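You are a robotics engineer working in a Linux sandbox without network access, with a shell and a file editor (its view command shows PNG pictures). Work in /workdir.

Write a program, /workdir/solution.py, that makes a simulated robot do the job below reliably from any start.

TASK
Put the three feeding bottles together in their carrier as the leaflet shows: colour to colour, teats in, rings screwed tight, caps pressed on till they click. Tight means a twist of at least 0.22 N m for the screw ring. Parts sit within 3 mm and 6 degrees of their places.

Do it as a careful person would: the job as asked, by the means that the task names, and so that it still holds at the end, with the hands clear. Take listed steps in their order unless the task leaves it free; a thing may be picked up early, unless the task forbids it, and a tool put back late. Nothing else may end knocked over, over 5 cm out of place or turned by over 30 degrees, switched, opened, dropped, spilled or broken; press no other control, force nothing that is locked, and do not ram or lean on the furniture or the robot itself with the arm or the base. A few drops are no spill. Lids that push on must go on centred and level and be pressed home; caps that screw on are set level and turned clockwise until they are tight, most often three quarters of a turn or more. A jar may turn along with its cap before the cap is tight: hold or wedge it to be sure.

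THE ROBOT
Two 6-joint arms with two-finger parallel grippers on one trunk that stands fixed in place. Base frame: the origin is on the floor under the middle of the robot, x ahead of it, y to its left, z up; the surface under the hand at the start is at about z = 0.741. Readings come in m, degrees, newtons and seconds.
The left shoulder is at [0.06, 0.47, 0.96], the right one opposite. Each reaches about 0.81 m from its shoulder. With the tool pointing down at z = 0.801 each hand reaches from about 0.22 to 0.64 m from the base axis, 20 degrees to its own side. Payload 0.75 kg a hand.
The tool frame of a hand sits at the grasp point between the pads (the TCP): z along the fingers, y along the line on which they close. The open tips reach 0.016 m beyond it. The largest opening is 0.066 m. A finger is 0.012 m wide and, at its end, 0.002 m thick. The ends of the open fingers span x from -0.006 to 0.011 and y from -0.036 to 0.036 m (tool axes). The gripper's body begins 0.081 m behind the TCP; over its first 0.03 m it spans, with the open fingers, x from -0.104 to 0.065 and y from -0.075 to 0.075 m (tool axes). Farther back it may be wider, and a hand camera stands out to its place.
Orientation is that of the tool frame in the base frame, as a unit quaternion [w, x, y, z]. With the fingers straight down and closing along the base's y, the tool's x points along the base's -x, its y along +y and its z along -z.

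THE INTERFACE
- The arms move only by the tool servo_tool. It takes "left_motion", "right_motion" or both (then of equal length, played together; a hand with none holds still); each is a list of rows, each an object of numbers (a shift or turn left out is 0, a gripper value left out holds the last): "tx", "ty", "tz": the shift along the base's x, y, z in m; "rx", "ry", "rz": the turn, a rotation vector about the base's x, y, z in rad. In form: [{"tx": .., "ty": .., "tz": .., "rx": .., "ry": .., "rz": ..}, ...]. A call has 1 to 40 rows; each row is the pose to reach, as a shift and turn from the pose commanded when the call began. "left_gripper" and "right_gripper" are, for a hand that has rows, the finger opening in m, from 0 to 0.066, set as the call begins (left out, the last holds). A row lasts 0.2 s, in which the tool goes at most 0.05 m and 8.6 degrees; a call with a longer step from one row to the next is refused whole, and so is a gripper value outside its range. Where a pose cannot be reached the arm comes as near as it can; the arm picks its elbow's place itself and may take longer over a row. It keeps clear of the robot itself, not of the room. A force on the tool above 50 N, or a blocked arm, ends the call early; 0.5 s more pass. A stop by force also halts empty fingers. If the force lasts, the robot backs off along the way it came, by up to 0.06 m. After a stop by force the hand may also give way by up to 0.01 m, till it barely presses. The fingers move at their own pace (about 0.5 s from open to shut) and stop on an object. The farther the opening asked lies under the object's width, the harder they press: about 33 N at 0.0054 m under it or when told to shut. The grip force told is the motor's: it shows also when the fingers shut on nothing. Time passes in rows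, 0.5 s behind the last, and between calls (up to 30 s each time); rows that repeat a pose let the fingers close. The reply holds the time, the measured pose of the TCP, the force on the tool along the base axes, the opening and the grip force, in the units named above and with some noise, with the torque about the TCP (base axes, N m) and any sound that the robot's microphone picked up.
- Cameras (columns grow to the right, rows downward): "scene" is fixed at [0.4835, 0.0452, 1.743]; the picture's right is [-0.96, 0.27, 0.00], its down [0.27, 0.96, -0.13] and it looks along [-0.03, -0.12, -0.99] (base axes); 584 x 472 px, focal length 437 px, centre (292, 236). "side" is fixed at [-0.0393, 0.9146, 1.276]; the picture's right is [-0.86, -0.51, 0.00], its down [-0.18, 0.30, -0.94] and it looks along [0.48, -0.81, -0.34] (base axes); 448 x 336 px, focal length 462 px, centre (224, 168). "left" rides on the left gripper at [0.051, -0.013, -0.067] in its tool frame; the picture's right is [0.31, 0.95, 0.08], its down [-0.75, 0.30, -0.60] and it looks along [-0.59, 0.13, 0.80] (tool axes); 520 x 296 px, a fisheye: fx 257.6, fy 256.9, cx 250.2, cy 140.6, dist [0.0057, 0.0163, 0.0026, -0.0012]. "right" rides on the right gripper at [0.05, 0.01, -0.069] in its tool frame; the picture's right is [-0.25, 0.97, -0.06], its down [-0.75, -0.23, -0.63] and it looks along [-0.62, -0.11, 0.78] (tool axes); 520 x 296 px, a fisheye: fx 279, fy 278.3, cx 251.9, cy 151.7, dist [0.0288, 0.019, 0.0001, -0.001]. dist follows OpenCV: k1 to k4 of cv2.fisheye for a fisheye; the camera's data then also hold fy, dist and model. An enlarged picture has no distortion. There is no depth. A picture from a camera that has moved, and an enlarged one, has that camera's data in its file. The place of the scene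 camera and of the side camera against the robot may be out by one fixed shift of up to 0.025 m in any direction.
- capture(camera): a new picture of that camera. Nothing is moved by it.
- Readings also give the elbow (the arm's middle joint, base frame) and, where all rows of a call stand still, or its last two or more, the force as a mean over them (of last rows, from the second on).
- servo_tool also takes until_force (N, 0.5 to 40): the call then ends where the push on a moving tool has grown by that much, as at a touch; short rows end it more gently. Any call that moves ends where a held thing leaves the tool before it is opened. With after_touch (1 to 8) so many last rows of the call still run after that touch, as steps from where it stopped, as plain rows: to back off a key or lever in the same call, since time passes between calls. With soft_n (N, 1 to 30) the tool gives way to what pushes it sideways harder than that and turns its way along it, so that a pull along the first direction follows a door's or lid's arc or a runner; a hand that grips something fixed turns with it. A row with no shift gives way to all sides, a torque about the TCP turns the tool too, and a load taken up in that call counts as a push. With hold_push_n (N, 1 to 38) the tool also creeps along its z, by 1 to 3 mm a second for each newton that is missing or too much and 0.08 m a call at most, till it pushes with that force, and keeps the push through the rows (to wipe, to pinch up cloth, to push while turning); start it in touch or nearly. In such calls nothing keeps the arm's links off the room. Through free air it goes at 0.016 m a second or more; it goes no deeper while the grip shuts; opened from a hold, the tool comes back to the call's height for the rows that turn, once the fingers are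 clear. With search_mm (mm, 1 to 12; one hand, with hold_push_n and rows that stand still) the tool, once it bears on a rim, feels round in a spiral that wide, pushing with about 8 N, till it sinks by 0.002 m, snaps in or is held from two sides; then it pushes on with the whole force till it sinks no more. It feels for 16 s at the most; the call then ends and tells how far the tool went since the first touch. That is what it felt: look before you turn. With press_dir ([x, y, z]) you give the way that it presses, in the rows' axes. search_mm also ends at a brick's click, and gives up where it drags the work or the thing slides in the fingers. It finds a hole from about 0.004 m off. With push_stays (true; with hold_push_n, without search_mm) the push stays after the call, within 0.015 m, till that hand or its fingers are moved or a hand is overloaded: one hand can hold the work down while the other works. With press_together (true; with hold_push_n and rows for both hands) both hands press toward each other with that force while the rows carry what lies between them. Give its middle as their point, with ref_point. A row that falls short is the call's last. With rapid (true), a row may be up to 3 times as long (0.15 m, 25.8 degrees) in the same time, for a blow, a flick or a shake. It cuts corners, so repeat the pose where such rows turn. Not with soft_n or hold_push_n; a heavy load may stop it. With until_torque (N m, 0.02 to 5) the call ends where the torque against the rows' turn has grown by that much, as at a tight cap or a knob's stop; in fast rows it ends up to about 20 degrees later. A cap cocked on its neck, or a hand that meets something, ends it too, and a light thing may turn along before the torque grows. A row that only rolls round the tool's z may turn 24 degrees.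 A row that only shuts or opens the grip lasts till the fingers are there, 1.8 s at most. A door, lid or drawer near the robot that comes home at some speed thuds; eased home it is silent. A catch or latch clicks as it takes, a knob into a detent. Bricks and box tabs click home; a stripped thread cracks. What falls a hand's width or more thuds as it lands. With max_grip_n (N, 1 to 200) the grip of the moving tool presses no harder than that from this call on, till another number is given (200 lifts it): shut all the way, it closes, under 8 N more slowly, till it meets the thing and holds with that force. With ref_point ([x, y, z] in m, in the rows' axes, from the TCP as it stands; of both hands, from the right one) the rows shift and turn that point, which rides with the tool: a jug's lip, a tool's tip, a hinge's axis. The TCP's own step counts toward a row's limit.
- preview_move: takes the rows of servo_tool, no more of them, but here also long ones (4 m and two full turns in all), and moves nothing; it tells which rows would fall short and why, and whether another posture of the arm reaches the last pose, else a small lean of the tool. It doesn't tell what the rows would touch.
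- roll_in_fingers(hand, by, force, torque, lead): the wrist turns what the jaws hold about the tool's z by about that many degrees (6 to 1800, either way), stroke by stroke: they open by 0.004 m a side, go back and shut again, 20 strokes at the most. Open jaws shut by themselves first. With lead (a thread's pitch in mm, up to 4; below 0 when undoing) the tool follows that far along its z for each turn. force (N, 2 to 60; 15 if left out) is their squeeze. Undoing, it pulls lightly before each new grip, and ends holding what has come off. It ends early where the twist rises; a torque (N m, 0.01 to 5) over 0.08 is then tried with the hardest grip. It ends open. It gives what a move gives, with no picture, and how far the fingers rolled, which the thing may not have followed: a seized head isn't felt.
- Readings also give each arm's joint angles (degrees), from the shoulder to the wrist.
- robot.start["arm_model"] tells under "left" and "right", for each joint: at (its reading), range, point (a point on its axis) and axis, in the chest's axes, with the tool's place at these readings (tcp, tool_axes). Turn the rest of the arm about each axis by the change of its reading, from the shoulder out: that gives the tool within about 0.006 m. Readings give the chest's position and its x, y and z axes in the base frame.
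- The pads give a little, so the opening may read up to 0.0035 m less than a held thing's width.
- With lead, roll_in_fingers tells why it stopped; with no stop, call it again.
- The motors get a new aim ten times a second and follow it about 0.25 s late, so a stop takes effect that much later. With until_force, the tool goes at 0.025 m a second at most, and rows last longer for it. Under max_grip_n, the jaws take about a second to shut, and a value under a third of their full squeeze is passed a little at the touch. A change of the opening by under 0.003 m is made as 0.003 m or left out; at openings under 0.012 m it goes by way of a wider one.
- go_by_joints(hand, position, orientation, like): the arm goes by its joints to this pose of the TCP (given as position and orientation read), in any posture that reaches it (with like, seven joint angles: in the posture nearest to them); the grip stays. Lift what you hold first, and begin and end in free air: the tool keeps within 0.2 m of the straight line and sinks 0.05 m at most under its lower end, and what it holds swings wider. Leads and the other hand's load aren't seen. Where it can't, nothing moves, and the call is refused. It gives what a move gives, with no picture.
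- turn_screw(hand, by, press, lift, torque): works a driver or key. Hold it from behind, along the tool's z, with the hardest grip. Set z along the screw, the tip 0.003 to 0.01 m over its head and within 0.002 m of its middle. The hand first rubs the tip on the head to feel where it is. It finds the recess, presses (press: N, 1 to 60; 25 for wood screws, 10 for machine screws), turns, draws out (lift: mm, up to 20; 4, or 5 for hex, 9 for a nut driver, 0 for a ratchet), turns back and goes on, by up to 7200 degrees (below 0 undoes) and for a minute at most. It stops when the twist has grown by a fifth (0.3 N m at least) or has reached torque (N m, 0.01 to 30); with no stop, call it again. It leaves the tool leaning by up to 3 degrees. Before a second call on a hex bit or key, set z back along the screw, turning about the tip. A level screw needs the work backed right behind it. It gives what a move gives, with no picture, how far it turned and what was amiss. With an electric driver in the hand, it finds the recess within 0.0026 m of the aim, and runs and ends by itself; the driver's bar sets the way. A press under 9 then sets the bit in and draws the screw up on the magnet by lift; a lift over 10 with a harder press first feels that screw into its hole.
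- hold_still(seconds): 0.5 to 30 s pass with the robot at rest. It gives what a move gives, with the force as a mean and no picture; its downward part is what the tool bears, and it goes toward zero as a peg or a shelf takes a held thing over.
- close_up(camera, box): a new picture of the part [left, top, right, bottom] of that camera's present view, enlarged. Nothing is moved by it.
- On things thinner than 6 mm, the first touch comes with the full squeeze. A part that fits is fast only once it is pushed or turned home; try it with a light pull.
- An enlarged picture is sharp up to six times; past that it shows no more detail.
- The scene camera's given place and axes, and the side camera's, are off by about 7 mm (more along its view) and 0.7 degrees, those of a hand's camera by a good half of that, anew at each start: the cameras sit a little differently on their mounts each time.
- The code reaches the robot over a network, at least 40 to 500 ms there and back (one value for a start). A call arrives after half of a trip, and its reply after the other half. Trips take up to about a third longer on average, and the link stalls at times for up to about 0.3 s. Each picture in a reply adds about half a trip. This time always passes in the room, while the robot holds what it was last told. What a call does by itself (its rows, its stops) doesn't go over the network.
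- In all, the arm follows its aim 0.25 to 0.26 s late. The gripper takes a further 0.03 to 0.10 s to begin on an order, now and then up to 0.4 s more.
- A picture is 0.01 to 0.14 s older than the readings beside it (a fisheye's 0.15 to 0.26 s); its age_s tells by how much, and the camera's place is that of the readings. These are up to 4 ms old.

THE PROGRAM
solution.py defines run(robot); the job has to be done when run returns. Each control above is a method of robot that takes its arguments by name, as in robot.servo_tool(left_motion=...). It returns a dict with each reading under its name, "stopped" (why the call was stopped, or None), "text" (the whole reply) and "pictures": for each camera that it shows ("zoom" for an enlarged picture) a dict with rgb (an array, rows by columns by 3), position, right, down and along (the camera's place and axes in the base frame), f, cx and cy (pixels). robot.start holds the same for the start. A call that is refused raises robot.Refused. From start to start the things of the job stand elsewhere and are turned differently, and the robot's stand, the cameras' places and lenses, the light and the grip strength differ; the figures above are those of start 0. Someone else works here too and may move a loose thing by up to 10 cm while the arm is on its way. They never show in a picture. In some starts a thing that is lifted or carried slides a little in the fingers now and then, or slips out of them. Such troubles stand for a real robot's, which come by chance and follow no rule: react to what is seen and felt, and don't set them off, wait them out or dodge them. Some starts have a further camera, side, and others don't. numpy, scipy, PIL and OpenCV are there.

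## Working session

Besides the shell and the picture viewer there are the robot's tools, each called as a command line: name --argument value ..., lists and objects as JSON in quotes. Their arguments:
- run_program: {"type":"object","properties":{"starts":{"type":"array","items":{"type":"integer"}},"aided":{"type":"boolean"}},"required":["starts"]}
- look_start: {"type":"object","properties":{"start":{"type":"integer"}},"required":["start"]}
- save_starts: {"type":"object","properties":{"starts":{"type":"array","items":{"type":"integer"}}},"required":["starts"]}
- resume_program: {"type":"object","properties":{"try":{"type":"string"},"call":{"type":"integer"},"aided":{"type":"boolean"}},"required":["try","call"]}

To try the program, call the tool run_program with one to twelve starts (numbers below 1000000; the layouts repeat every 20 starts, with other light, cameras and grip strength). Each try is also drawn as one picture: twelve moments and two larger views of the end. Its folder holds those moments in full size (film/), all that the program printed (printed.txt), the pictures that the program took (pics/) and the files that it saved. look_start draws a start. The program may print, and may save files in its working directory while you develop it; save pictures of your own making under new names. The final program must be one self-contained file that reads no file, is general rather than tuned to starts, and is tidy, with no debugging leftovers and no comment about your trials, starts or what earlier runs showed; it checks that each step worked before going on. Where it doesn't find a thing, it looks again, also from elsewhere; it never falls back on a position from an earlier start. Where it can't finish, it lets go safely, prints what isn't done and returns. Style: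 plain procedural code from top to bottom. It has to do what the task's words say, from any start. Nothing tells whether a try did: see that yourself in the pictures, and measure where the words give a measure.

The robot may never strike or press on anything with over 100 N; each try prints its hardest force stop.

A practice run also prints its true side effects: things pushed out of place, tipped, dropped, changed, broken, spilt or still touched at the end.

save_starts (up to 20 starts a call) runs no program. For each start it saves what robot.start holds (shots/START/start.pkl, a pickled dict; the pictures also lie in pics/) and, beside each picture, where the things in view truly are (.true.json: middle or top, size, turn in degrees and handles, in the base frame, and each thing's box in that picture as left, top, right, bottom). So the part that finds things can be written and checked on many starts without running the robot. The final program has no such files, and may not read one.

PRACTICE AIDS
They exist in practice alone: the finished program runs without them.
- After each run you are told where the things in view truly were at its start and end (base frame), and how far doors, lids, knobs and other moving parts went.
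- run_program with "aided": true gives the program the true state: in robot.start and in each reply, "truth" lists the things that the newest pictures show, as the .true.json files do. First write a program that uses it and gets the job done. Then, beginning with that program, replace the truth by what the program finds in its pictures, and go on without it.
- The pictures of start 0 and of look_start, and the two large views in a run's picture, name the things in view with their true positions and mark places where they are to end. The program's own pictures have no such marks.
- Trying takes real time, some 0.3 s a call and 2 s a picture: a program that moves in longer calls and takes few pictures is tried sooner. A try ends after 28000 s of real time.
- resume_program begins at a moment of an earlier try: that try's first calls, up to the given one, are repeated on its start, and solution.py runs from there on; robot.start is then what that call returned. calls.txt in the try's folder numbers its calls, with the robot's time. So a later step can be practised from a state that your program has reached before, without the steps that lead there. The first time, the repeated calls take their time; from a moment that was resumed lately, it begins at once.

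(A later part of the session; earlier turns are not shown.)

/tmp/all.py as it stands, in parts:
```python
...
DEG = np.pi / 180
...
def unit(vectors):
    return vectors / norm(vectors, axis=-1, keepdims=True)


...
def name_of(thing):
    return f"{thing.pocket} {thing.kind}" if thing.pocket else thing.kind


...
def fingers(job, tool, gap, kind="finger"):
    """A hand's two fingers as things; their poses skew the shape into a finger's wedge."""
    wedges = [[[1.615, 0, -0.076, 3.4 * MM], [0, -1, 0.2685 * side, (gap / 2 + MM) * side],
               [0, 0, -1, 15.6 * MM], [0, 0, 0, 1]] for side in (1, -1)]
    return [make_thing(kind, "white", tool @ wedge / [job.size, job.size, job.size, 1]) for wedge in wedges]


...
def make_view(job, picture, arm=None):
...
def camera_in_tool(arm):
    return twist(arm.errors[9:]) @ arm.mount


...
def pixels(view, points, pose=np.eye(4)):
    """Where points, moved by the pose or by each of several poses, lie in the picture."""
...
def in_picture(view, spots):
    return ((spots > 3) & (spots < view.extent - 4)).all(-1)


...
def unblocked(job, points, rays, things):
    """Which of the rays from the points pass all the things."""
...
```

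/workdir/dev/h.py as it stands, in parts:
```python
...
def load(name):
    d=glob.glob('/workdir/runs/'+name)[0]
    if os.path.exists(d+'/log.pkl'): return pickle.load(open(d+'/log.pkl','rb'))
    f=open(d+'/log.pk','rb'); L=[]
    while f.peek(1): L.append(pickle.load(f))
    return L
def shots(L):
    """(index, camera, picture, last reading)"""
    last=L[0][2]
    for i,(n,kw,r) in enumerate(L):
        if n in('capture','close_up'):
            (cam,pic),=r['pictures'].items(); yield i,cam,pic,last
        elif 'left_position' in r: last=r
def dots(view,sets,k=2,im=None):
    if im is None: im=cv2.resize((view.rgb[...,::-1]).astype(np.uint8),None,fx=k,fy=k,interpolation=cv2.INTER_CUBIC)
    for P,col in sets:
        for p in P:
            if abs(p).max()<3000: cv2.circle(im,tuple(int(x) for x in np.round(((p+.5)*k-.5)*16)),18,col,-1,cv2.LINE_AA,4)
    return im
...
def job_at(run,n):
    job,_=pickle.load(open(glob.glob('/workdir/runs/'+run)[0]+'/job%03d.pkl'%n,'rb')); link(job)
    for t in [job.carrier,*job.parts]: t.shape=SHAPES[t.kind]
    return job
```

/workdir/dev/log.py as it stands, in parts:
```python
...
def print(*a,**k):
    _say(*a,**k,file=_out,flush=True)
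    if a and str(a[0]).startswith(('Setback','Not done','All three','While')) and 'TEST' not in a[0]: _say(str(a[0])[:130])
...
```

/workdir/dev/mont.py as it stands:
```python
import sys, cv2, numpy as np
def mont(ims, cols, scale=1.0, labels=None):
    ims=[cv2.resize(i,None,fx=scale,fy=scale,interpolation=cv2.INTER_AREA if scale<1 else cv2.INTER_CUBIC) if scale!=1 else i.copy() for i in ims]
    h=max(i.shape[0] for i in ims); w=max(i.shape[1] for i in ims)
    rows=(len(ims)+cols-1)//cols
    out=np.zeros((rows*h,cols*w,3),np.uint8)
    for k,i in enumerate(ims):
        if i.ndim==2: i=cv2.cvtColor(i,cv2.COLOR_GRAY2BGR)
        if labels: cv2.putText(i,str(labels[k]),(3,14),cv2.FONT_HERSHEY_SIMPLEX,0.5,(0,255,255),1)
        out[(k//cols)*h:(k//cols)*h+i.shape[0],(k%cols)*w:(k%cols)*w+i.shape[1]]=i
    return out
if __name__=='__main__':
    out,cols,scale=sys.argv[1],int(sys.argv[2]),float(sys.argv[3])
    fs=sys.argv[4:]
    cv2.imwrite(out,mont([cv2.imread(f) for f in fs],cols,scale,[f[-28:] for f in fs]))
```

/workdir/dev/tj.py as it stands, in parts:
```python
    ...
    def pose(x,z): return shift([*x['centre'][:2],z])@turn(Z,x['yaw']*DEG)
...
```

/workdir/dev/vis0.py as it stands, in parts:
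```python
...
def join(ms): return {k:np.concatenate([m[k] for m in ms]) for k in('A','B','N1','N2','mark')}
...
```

```bash
cd /workdir && cat > /tmp/t2.py <<'E'
exec(open('/workdir/dev/h.py').read())
import json
for s in (16,36,316,336,1016):
    d=f'/workdir/shots/{s}'
    T={}
    for f in glob.glob(d+'/**/*.true.json',recursive=True):
        j=json.load(open(f))
        for t in (j if isinstance(j,list) else j.get('things',j)):
            T[(t['name'],tuple(t.get('centre',t.get('middle',[0]))))]=t.get('yaw')
    print(s,[(k[0][:10],k[1][:2],v) for k,v in T.items() if k[0] in('teat cap','screw ring','ring drying tray')])
L=load('053_start436'); job=job_at('053_start436',80)
S=[s for s in shots(L)]
for i,cam,pic,last in S[:4]:
    v=make_view(job,pic); print(i,cam,v.extent)
v=make_view(job,S[2][2])
def ray(v,p,z):
    d=v.pose[:3,:3]@np.r_[(np.array(p)-v.centre)/v.focus,1]; return v.pose[:3,3]+d*(z-v.pose[2,3])/d[2]
print([ (name_of(t),t.pose[:3,3]*1000) for t in job.things])
for z in (0.06,0.08,0.1): print(ray(v,((1323-759)/1.3,(911-614)/1.3),z)*1000)
print(job.arms[1].errors[6:9]*1000, job.arms[1].errors[:6]/DEG)
E
python3 /tmp/t2.py; grep -rn "STAND_EDGE" src | cut -c1-160
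```

```text
16 [('screw ring', (0.287, -0.58), -118.0), ('screw ring', (0.227, -0.554), 154.0), ('teat cap', (0.219, -0.681), -75.0), ('screw ring', (0.316, -0.657), -168.0), ('teat cap', (0.293, -0.72), 106.0), ('ring dryin', (0.253, -0.631), -135.0)]
36 [('screw ring', (0.559, -0.16), -72.0), ('teat cap', (0.644, -0.285), 23.0), ('screw ring', (0.498, -0.185), -161.0), ('teat cap', (0.556, -0.29), -29.0), ('screw ring', (0.635, -0.194), -122.0), ('teat cap', (0.49, -0.27), -90.0)]
316 [('screw ring', (0.283, -0.581), -118.0), ('teat cap', (0.146, -0.62), -21.0), ('screw ring', (0.225, -0.555), 153.0), ('teat cap', (0.218, -0.683), -75.0), ('screw ring', (0.315, -0.658), -167.0), ('teat cap', (0.295, -0.723), 108.0), ('ring dryin', (0.252, -0.632), -135.0)]
336 [('screw ring', (0.285, -0.58), -119.0), ('screw ring', (0.227, -0.556), 153.0), ('teat cap', (0.218, -0.683), -76.0), ('screw ring', (0.315, -0.66), -168.0), ('teat cap', (0.292, -0.722), 106.0), ('ring dryin', (0.253, -0.632), -135.0)]
1016 [('screw ring', (0.284, -0.58), -117.0), ('teat cap', (0.145, -0.616), -22.0), ('screw ring', (0.226, -0.556), 153.0), ('teat cap', (0.217, -0.681), -75.0), ('screw ring', (0.316, -0.658), -168.0), ('teat cap', (0.29, -0.719), 106.0), ('ring dryin', (0.253, -0.632), -135.0)]
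3 scene [584 472]
4 zoom [584 472]
5 zoom [584 472]
6 zoom [584 472]
[('carrier', array([ 417.61, -418.5 ,    0.  ])), ('pink bottle', array([ 530.98, -135.36,    4.03])), ('blue bottle', array([ 575.7 , -206.9 ,    4.03])), ('green bottle', array([ 665.64, -257.33,    4.03])), ('pink teat', array([ 463.34, -242.22,    3.99])), ('blue teat', array([ 528.69, -287.27,    3.99])), ('green teat', array([ 588.74, -314.26,    3.99])), ('pink ring', array([ 287.48, -579.8 ,    3.99])), ('blue ring', array([ 228.44, -554.62,    4.  ])), ('green ring', array([ 317.25, -657.72,    4.  ])), ('blue cap', array([ 220.24, -681.59,    4.  ])), ('green cap', array([ 293.12, -719.28,    4.  ])), ('pink cap', array([ 446.47, -199.25,   31.25]))]
[ 177.47 -624.1    60.  ]
[ 178.41 -610.9    80.  ]
[ 179.34 -597.7   100.  ]
[-2.11  1.03  2.51] [ 0.35  0.16 -0.3  -0.83 -0.84  0.36]
src/p6_plan.py:33:    beyond = points - (ROUGH_BASE + arm.errors[6:9] + STAND_EDGE)
src/p6_plan.py:311:    free = (job.table.bare | under) & (floor_at(job, CELLS) == 0) & (CELLS[..., 0] > STAND_EDGE[0] + 0.01)
src/p4_survey.py:7:STAND_EDGE = np.array([0.185, 0, 0.82])
src/p4_survey.py:50:    seen = in_picture(view, spots) & (CELLS[..., 0] > STAND_EDGE[0])
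```

```bash
cd /workdir && cat > /tmp/t3.py <<'E'
exec(open('/workdir/dev/h.py').read())
L=load('053_start436'); job=job_at('053_start436',80)
arm=job.arms[1]
out=[]
C=np.array([[.178,-.611,.08]])
for i,cam,pic,last in shots(L):
    if cam!='right': continue
    job.reading=last
    v=make_view(job,pic,arm)
    p=pixels(v,C)
    if in_picture(v,p)[0]:
        rays=unit(v.pose[:3,3]-C)
        if unblocked(job,C,rays,fingers(job,v.pose@inv(camera_in_tool(arm)),v.gap))[0]:
            out.append((i,p[0],v)); print(i,p[0].round(),(v.pose[:3,3]*1000).round())
pickle.dump([(i,p,Record(rgb=v.rgb,pose=v.pose,focus=v.focus,centre=v.centre,bend=v.bend,extent=v.extent)) for i,p,v in out],open('/tmp/corner.pk','wb'))
E
python3 /tmp/t3.py | head -80
```

```text
36 [146. 275.] [ 455. -310.  242.]
80 [225. 271.] [ 498. -334.  286.]
426 [ 20. 141.] [ 233. -538.  142.]
575 [128. 281.] [ 467. -215.  247.]
852 [47. 28.] [ 132. -455.  214.]
854 [ 63. 109.] [ 254. -327.  217.]
903 [134. 275.] [ 491. -289.  246.]
1081 [49. 86.] [ 325. -395.  217.]
1089 [235. 220.] [ 413. -482.  158.]
```

```bash
cd /workdir && cat > /tmp/t4.py <<'E'
exec(open('/workdir/dev/h.py').read())
out=pickle.load(open('/tmp/corner.pk','rb'))
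fs=[]
def seg(a,b): return np.linspace(a,b,25)
for i,p,v in out:
    sets=[]
    for z,col in ((.08,(0,0,255)),(.045,(0,255,0))):
        sets.append((pixels(v,np.vstack([seg([.178,-.611,z],[.178,-.3,z]),seg([.178,-.611,z],[0,-.611,z])])),col))
    cv2.imwrite(f'/tmp/c{i}.png',dots(v,sets,1.5)); fs.append(f'/tmp/c{i}.png')
os.system('python3 dev/mont.py v/a.png 2 1.0 '+' '.join(fs))
E
python3 /tmp/t4.py
```

```text
(no output)
```

View /workdir/v/a.png

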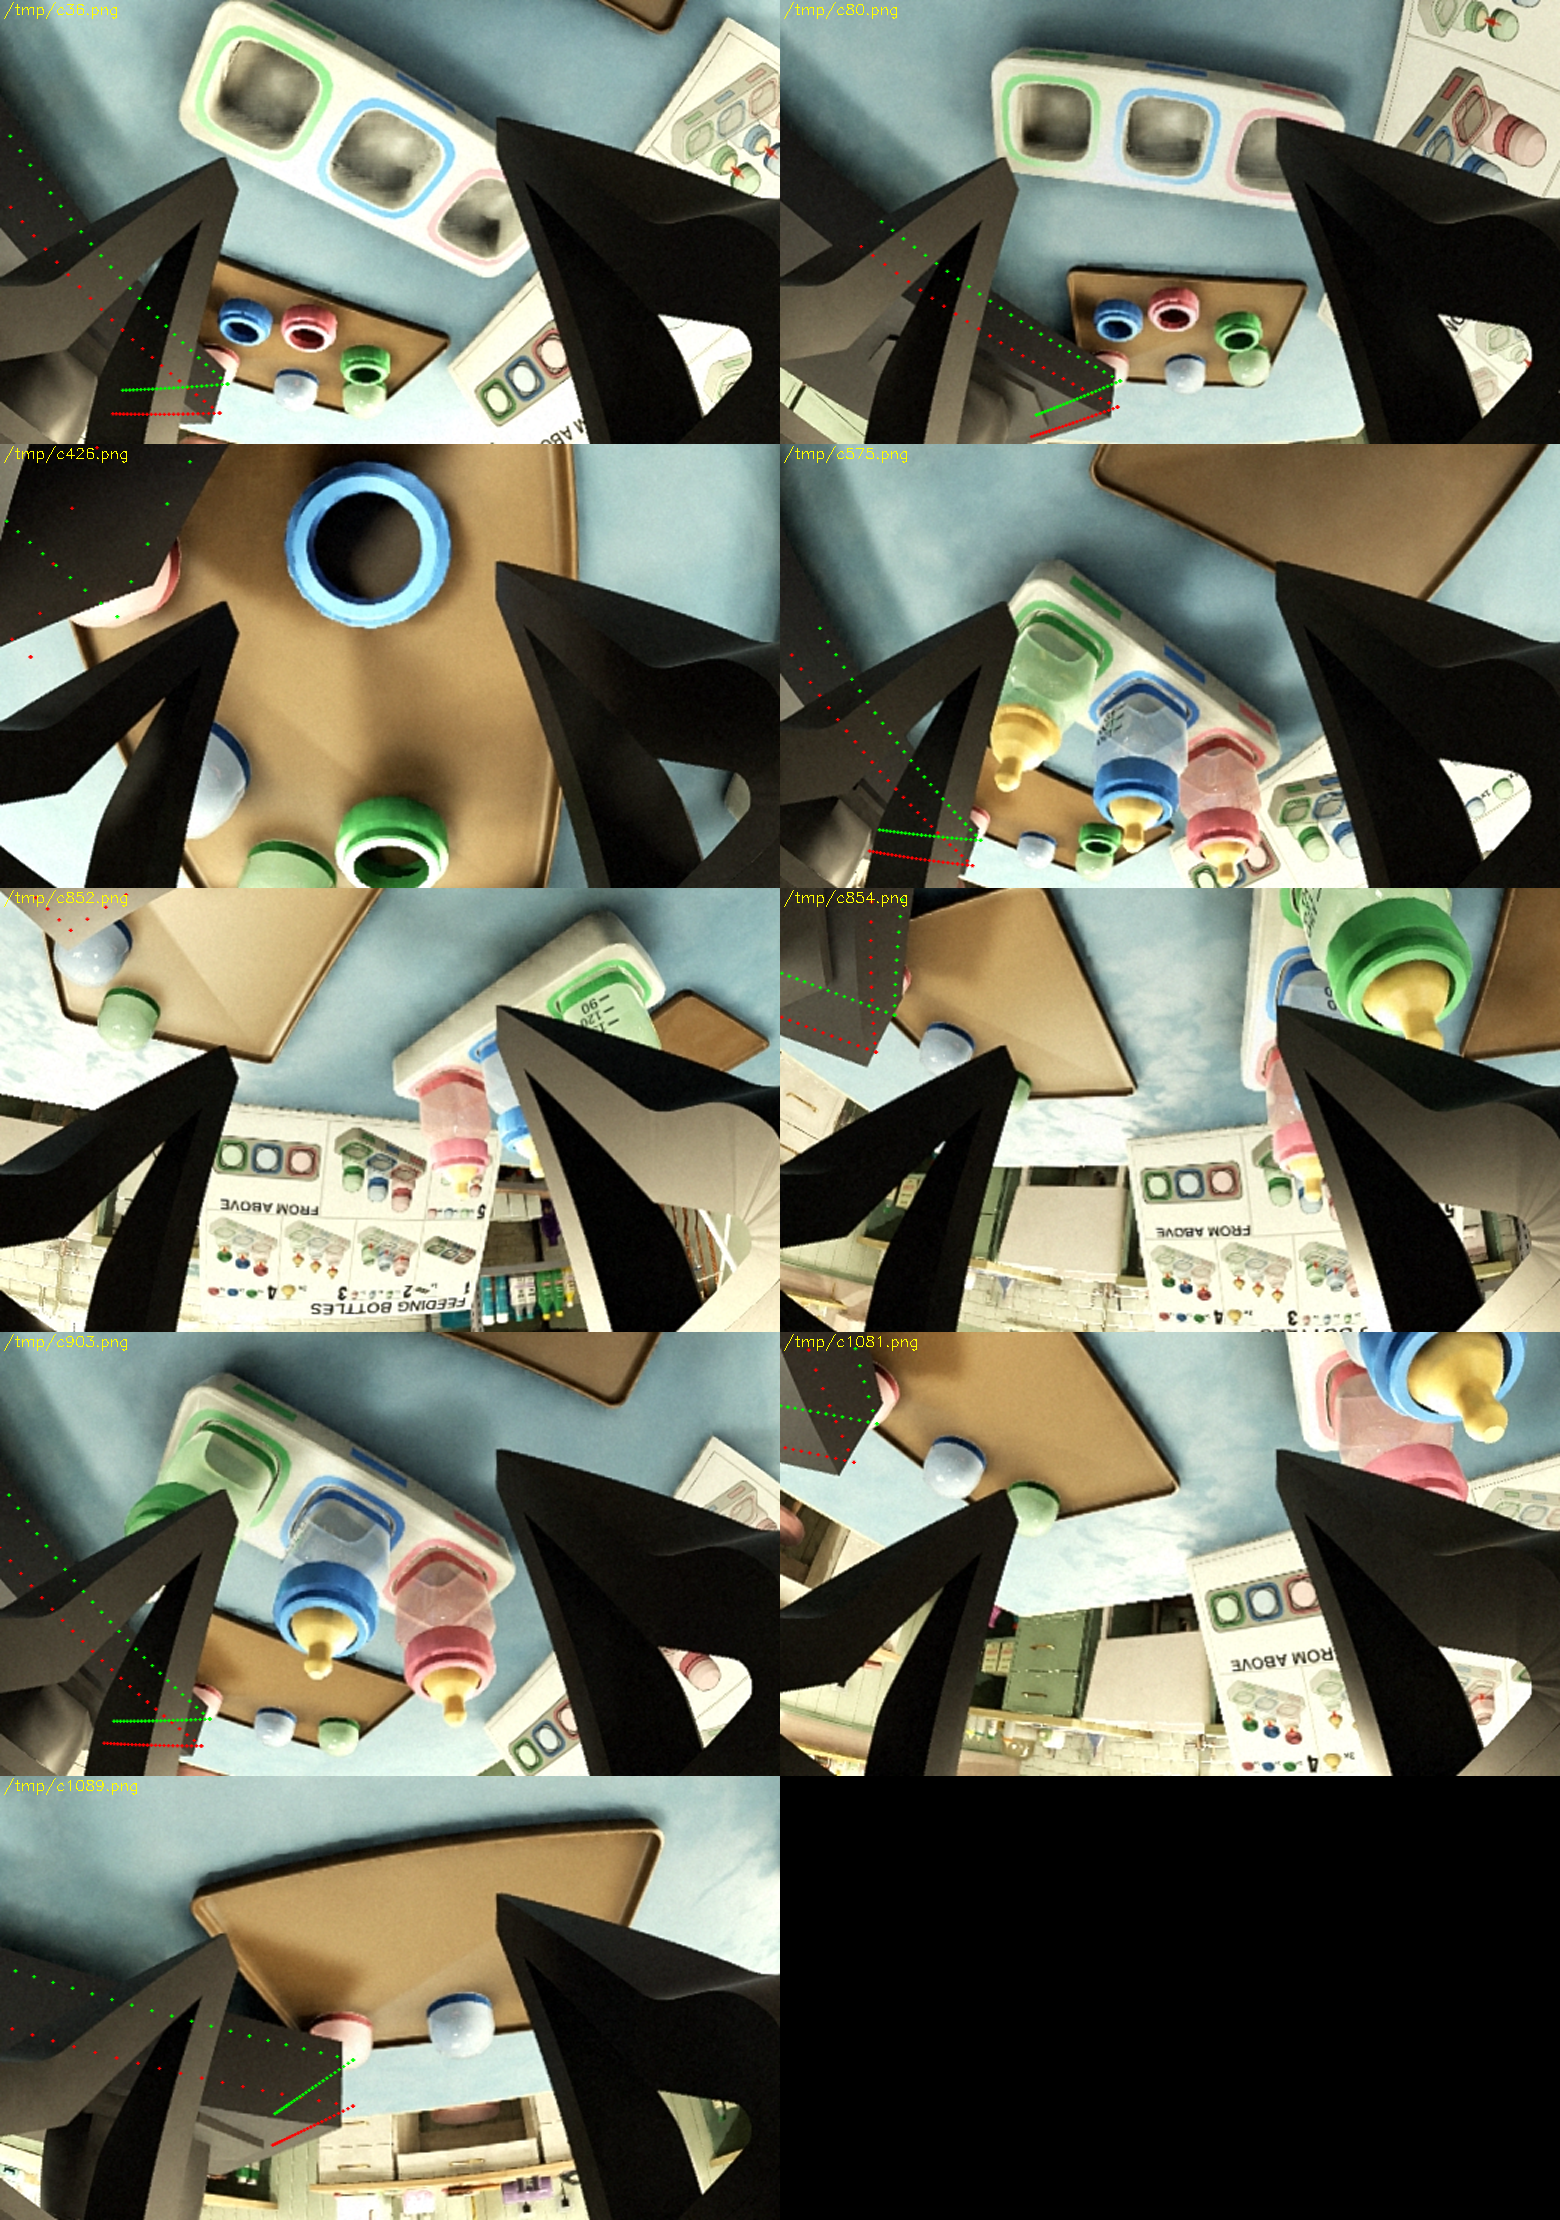

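```bash
cd /workdir && cat > /tmp/t5.py <<'E'
exec(open('/workdir/dev/h.py').read())
from scipy.optimize import least_squares
V={i:v for i,p,v in pickle.load(open('/tmp/corner.pk','rb'))}
# montage coords -> tile
def T(x,y): return (np.array([x%780,y%444])+.5)/1.5-.5
top={852:T(67,949),854:T(867,1067),1081:T(839,1474),1089:T(341,2100),80:T(1112,419)}
bot={854:T(906,993),1081:T(880,1402),1089:T(342,2043),426:T(156,584),36:T(227,375),80:T(1114,371)}
for D in (top,bot):
    r=least_squares(lambda p:np.concatenate([pixels(V[i],p[None])[0]-q for i,q in D.items()]),[.178,-.6,.08]); print(r.x*1000,r.fun)
L=load('053_start436')
for i in (28,335,1089):
  for t in L[i][2].get('truth') or []:
    if t['name']=='teat cap': print(i,t)
E
python3 /tmp/t5.py; for s in 316 1016 36; do python3 - <<E
import json,glob
T={}
for f in glob.glob('/workdir/shots/$s/**/*.true.json',recursive=True):
    j=json.load(open(f))
    for t in (j if isinstance(j,list) else j.get('things',j)):
        if t['centre'][0]<.3: T[tuple(t['centre'])]=t
for t in T.values(): print($s,t['name'],t['centre'],t['tilt'],t['foot_top_z'])
E
done; head -c 1500 runs/036_start216/out.txt
```

```text
[ 178.82 -605.55   91.37] [ 0.58 -3.36  1.87 -3.71  3.48 -2.05  3.36 13.53  0.71 -3.61]
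[ 181.09 -599.21   35.3 ] [-1.96  3.23  2.01  0.15 -1.01 -0.32 -0.55 -0.11 -1.11 -3.3   0.72 -1.62]
28 {'name': 'teat cap', 'centre': [0.145, -0.615, 0.76], 'size': [0.051, 0.051, 0.039], 'yaw': -22.0, 'tilt': 1, 'foot_top_z': [0.74, 0.78]}
28 {'name': 'teat cap', 'centre': [0.218, -0.682, 0.762], 'size': [0.051, 0.051, 0.039], 'yaw': -75.0, 'tilt': 0, 'foot_top_z': [0.742, 0.781]}
28 {'name': 'teat cap', 'centre': [0.29, -0.719, 0.762], 'size': [0.051, 0.051, 0.039], 'yaw': 105.0, 'tilt': 0, 'foot_top_z': [0.742, 0.781]}
335 {'name': 'teat cap', 'centre': [0.145, -0.616, 0.76], 'size': [0.051, 0.051, 0.039], 'yaw': -22.0, 'tilt': 0, 'foot_top_z': [0.74, 0.78]}
335 {'name': 'teat cap', 'centre': [0.218, -0.682, 0.762], 'size': [0.051, 0.051, 0.039], 'yaw': -75.0, 'tilt': 0, 'foot_top_z': [0.742, 0.781]}
335 {'name': 'teat cap', 'centre': [0.291, -0.72, 0.762], 'size': [0.051, 0.051, 0.039], 'yaw': 106.0, 'tilt': 0, 'foot_top_z': [0.742, 0.781]}
1089 {'name': 'teat cap', 'centre': [0.145, -0.617, 0.76], 'size': [0.051, 0.051, 0.039], 'yaw': -22.0, 'tilt': 0, 'foot_top_z': [0.74, 0.78]}
1089 {'name': 'teat cap', 'centre': [0.218, -0.684, 0.762], 'size': [0.051, 0.051, 0.039], 'yaw': -75.0, 'tilt': 0, 'foot_top_z': [0.742, 0.781]}
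1089 {'name': 'teat cap', 'centre': [0.29, -0.721, 0.762], 'size': [0.051, 0.051, 0.039], 'yaw': 105.0, 'tilt': 0, 'foot_top_z': [0.742, 0.781]}
316 screw ring [0.283, -0.581, 0.753] 0 [0.742, 0.764]
316 teat cap [0.146, -0.62, 0.762] 0 [0.742, 0.781]
316 screw ring [0.225, -0.555, 0.753] 0 [0.742, 0.764]
316 teat cap [0.218, -0.683, 0.762] 0 [0.742, 0.781]
316 teat cap [0.295, -0.723, 0.762] 0 [0.742, 0.781]
316 ring drying tray [0.252, -0.632, 0.744] 0 [0.738, 0.75]
1016 screw ring [0.284, -0.58, 0.753] 0 [0.742, 0.764]
1016 teat cap [0.145, -0.616, 0.759] 1 [0.739, 0.78]
1016 screw ring [0.226, -0.556, 0.753] 0 [0.742, 0.764]
1016 teat cap [0.217, -0.681, 0.762] 0 [0.742, 0.781]
1016 teat cap [0.29, -0.719, 0.762] 0 [0.742, 0.781]
1016 ring drying tray [0.253, -0.632, 0.744] 0 [0.738, 0.75]
   tray 0.83#0 0.79#3 next 0.51   ring 0.90#0 0.89#2 0.89#1 next 0.00   carrier 0.92#0 next 0.00   carrier 0.93#0 next 0.00   ring 0.91#0 0.90#1 0.89#2 next 0.00   teat 0.95#1 0.95#0 0.95#2 next 0.00   bottle 0.82#1 0.82#4 0.82#0 next 0.32   cap 0.77#1 0.77#2 0.77#0 next 0.00 missing []
<0.90>[6/6 15][6/6 2][7/7 1][9/9 2][10/10 1][5/5 0][10/10 1][7/7 1]<0.76>[5/7 15][3/3 2][8/8 2][9/9 2][7/7 0][5/5 1][6/6 1][7/7 0]
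size 1.0384 [ 0.9 -0.3  0.2 -3.5  0.9 -0.3  3.8  2.9  2.3] [ 0.3  0.1 -0.4 -0.7 -0.7  0.4 -4.9 -1.8  1.8]
map residual 0.8
   tray 0.87#3 0.81#1 next 0.50    #48 fit carrier sup 0.92 share 1.00 d[-0. -0.  0.  0.  0. -0.] E[-0.1  0.4 -0.2] tilt 0/0 yaw -0
   ring 0.90#1 0.89#0 0.89#2 next 0.00   teat 0.95#0 0.95#2 0.93#1 next 0.00   bottle 0.84#0 0.83#1 0.81#2 next 0.00   cap 0.84#1 0.76#0 0.72#2 next 0.00 missing []
tray E [-5.8  1.1] [ 7.8 -1.2]
tray E [-1.  -0.7] [-1.8 -1.2]
==== carrier call 48 t 115
   slide [-220.9  -21.6  -60. ] [0. 0. 0.] work 0.23 clear [35. 35. 35. 35. 35. 35. 35. 35. 32. 35. 35. 35.]
   grasp left cost 0.60 tilt 23 strain 0.13 crowd 0.00 site 23 [-45.  55.  59.  23.  48. -50.]
    #50 fit carrier sup 0.76 share 0.95 d[-1.1  0.6  0.   0.   0.  -0. ] E[-1.2  1.  -0.2] tilt 0/0 yaw -0
      [52]  off[ 0.8 -1.3  0.6 -0.  -0.2 -0.3] F[-7.  8.  2.] T0.00 g45.1
      gap 16.8 force 33
      [54] E[-1.3  0.5 -0.2] tilt 0/0 yaw 1 off[ 4.9  4.6 -0.4 -0.1 -0.2  0.6] F[ 8. -6. -3.] T0.10 g16.8
      [55] E[-1.8  1.8 -0.2] tilt 0/0 yaw 1 off[-1.2 -1.1
```

```bash
cd /workdir && cp -r src src_bak6 && cat dev/ed.py && cat dev/log.py
```

```text
def ed(f,*pairs):
    import glob
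    f=glob.glob('/workdir/src/'+f+'*')[0] if '/' not in f else f
    s=open(f).read()
    for a,b in zip(pairs[::2],pairs[1::2]):
        assert s.count(a)==1,(s.count(a),a)
        s=s.replace(a,b)
    open(f,'w').write(s)
def fn(name,new):
    """replace a top-level function, wherever it is"""
    import glob,re
    for f in glob.glob('/workdir/src/p*.py'):
        s=open(f).read(); m=re.search(r'^def %s\(.*?(?=\n\n\n|\Z)'%name,s,re.S|re.M)
        if m:
            rest=s[m.end():]
            if new.strip(): s=s[:m.start()]+new.strip('\n')+(rest or '\n')
            else: s=s[:m.start()].rstrip('\n')+(rest or '\n') if not s[:m.start()].rstrip('\n').split('\n')[-1].startswith('# ---') else s[:m.start()]+rest.lstrip('\n')
            open(f,'w').write(s); return
    raise KeyError(name)


import pickle as _pickle, time as _time, os as _os
np.set_printoptions(precision=1,suppress=True,linewidth=200)
_out=open('out.txt','w')
_say=print
D=Record(LOG=[],map=None,resumed=False,setbacks=0,truth=[],n=0,im=None,view=None,base=0,job=None,ids={})
def print(*a,**k):
    _say(*a,**k,file=_out,flush=True)
    if a and str(a[0]).startswith(('Setback','Not done','All three','While')) and 'TEST' not in a[0]: _say(str(a[0])[:130])
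_KIND={'bottle carrier':'carrier','feeding bottle':'bottle','bottle teat':'teat','screw ring':'ring','teat cap':'cap'}
def _mine(x):
    k,b,dz=D.map; c=(x['centre'][0]+1j*x['centre'][1])*k+b
    return np.array([c.real,c.imag,x['centre'][2]+dz])
def true_of(job,t):
    T=[x for x in D.truth if _KIND.get(x['name'])==t.kind]
    if not T or D.map is None: return ''
    m=middle_of(job,t); x=min(T,key=lambda x:norm(_mine(x)-m))
    return 'E%s tilt %d/%.0f'%(((m-_mine(x))*1000).round(1),x['tilt'],lean(t.pose)/DEG)+(' yaw %.0f'%((bearing(t.pose[:3,0])/DEG-np.angle(D.map[0])/DEG-x['yaw']+45)%90-45) if t.shape.angular else '')
def note_calibration(job):
    print('\nsize %.4f'%job.size,*[(a.errors[:9]*np.repeat([1/DEG,1000],[6,3])).round(1) for a in job.arms])
    T=[x for n,k,r in D.LOG[-32:] for x in r.get('truth') or [] if x['name'] in _KIND]
    if not T: return
    A=np.array([middle_of(job,t) for t in job.things]); B=np.array([min((x['centre'] for x in T if _KIND[x['name']]==t.kind),key=lambda c:norm(c[:2]-a[:2])) for t,a in zip(job.things,A)])
    a,b=A[:,:2]@[1,1j],B[:,:2]@[1,1j]; k=np.vdot(b-b.mean(),a-a.mean()); k/=abs(k)
    D.map=k,a.mean()-k*b.mean(),np.mean(A[:,2]-B[:,2]); print('map residual %.1f'%(abs(a-k*b-D.map[1]).max()*1000))
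_BGR=dict(brown=(0,255,255),pink=(255,0,255),blue=(255,0,0),green=(0,160,0),yellow=(0,0,255),white=(0,0,0))
def note_fit(job,view,things,lines,frame,before):
    if things[0].tumbled and not any(a.held is things[0] for a in job.arms): return
    if view is not D.view:
        D.view=view; D.n=len(D.LOG)-1+D.base; D.im=np.ascontiguousarray((view.rgb[...,::-1]).astype(np.uint8)); D.lines={}
    for l in lines: D.lines[id(l.thing)]=pixels(view,job.size*l.points,l.thing.pose),_BGR[l.thing.colour]
    im=D.im.copy()
    for P,col in D.lines.values():
        for p in P:
            if abs(p).max()<3000: cv2.circle(im,tuple(int(x) for x in np.round(p*16)),14,col,-1,cv2.LINE_AA,4)
    cv2.imwrite('f%03d.jpg'%D.n,im,[cv2.IMWRITE_JPEG_QUALITY,92])
    d=untwist(inv(frame)@things[0].pose@inv(before)@frame)*np.repeat([1000,1/DEG],3); t=things[0] if things[0].kind=='carrier' else things[-1]
    print('    #%d fit %s%s sup %.2f share %.2f d%s'%(D.n,'held ' if any(a.held is t for a in job.arms) else '',t.kind+'+'*(len(things)>1),support_of(lines),sum(l.share for l in lines if l.thing is t),d.round(1)),true_of(job,t))
def note_move(job,arm,goal,tag=''):
    r=job.reading
    print('      [%d] %s off%s F%s T%.2f g%.1f'%(len(D.LOG)-1+D.base,tag,(steps_from(goal,tool_now(job,arm))*np.repeat([1000,1/DEG],3)).round(1),np.round(r.get(arm.side+'_mean force',r[arm.side+'_wrist_force'])),r[arm.side+'_torque'][2],gap_now(job,arm)*1000))
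def note_step_down(job,arm,miss):
    print(' (%.1f %.1f %.1f|%.0f)'%(*(miss*1000),job.reading[arm.side+'_wrist_force'][2]),end='')
def _slim(job):
    keep=job.robot,job.views; job.robot=None; job.views=[]
    _pickle.dump((job,D.map),open('job%03d.pkl'%(len(D.LOG)-1+D.base),'wb')); job.robot,job.views=keep
def note_step(job,name):
    if name=='carrier' and D.map:
        for x in {x['name']:x for n,k,r in D.LOG[-8:] for x in r.get('truth') or [] if 'tray' in x['name']}.values():
            t=min(job.trays,key=lambda t:norm(t.pose[:3,3]-_mine(x))); print('tray E',((t.pose[:3,3]-_mine(x))[:2]*1000).round(1),(norm(t.pose[:3,:2],axis=0)*job.size*[250,203]-1000*np.array(x['size'][1::-1])).round(1))
    print('==== %s call %d t %.0f'%(name,len(D.LOG)-1+D.base,job.reading['t'])); _slim(job)
    if name==OPT.get('until'): raise SystemExit
def note_setback(job):
    D.setbacks+=1; print('     at call',len(D.LOG)-1+D.base); _slim(job); return D.setbacks>=OPT.get('setbacks',99)
def resume(job):
    D.job=job
    if not OPT.get('resume'): return job
    old,D.map=_pickle.load(open(OPT['resume'],'rb')); old.robot=job.robot; D.resumed=not OPT.get('survey'); D.base=int(OPT['resume'].split('job')[-1][:-4]); D.job=old
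    if 'left_position' in job.robot.start0: old.reading=job.robot.start0
    old.arms[0].errors,old.arms[1].errors,old.scene_errors=np.split(old.errors,[15,30])
    for a,b in [(old,job),*zip(old.arms,job.arms),*zip([old.carrier,*old.parts],[job.carrier,*job.parts])]:
        for k,v in vars(b).items():
            if k=='shape' or not hasattr(a,k): setattr(a,k,v)
    if OPT.get('survey'): back_off(old)
    return old
def resumed(job):
    r=D.resumed; D.resumed=False; return r
_put_on=put_on; D.drops={}; _rng=np.random.default_rng(OPT.get('seed',1))
def put_on(job,arm,part):
    n=D.drops.get(name_of(part),0)
    if n<OPT.get('drops',{}).get(part.kind,0):
        D.drops[name_of(part)]=n+1; make_way_for(job,arm)
        way=(seat_of(job,part)-part.pose)[:3,3]*[1,1,0]; s=_rng.uniform(0,0.6)
        goal=within_reach(arm,shift(way*s+_rng.uniform(.04,.12)*Z)@tool_now(job,arm)@turn(_rng.normal(size=3)*[1,1,0]*OPT.get('tip',12)*DEG))
        travel(job,arm,goal); arm.held=None
        servo(job,arm,np.outer([1,2,3],np.r_[unit(way)*.015,0,0,0]),0.066); set_gap(job,arm,0); arm.held=part; D.setbacks=job.retries=-1
        raise Setback('TEST DROP '+name_of(part))
    _put_on(job,arm,part)
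MOST_SETBACKS+=200*bool(OPT.get('drops'))
_run=run
def run(robot):
    start=robot.start
    if OPT.get('resume'): start=_pickle.load(open('/workdir/dev/anystart.pkl','rb'))[0][2]
    LOG=D.LOG; stream=open('log.pk','wb')
    def note(n,k,r):
        _pickle.dump((n,k,r),stream); stream.flush(); LOG.append((n,None,{'truth':r.get('truth') if len(LOG)<200 else None}))
    note('start',{},start)
    def wrap(name):
        def f(**kw):
            r=getattr(robot,name)(**kw); note(name,kw,r); D.truth=r.get('truth') or D.truth
            if r.get('stopped') or r.get('heard'): print('      [%d] stopped: %s; heard: %s'%(len(LOG)-1+D.base,(r.get('stopped') or '')[:150],r.get('heard')))
            return r
        return f
    proxy=Record(start=start,start0=robot.start,Refused=robot.Refused,**{n:wrap(n) for n in('servo_tool','capture','close_up','hold_still','preview_move','go_by_joints')})
    try:
        _run(proxy)
        proxy.capture(camera='scene')
    except SystemExit: pass
    except Exception:
        import traceback; print(traceback.format_exc()); raise
    finally:
        import resource; _say('cpu %.0f s, %d MB'%(_time.process_time(),resource.getrusage(0).ru_maxrss/1024))
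```

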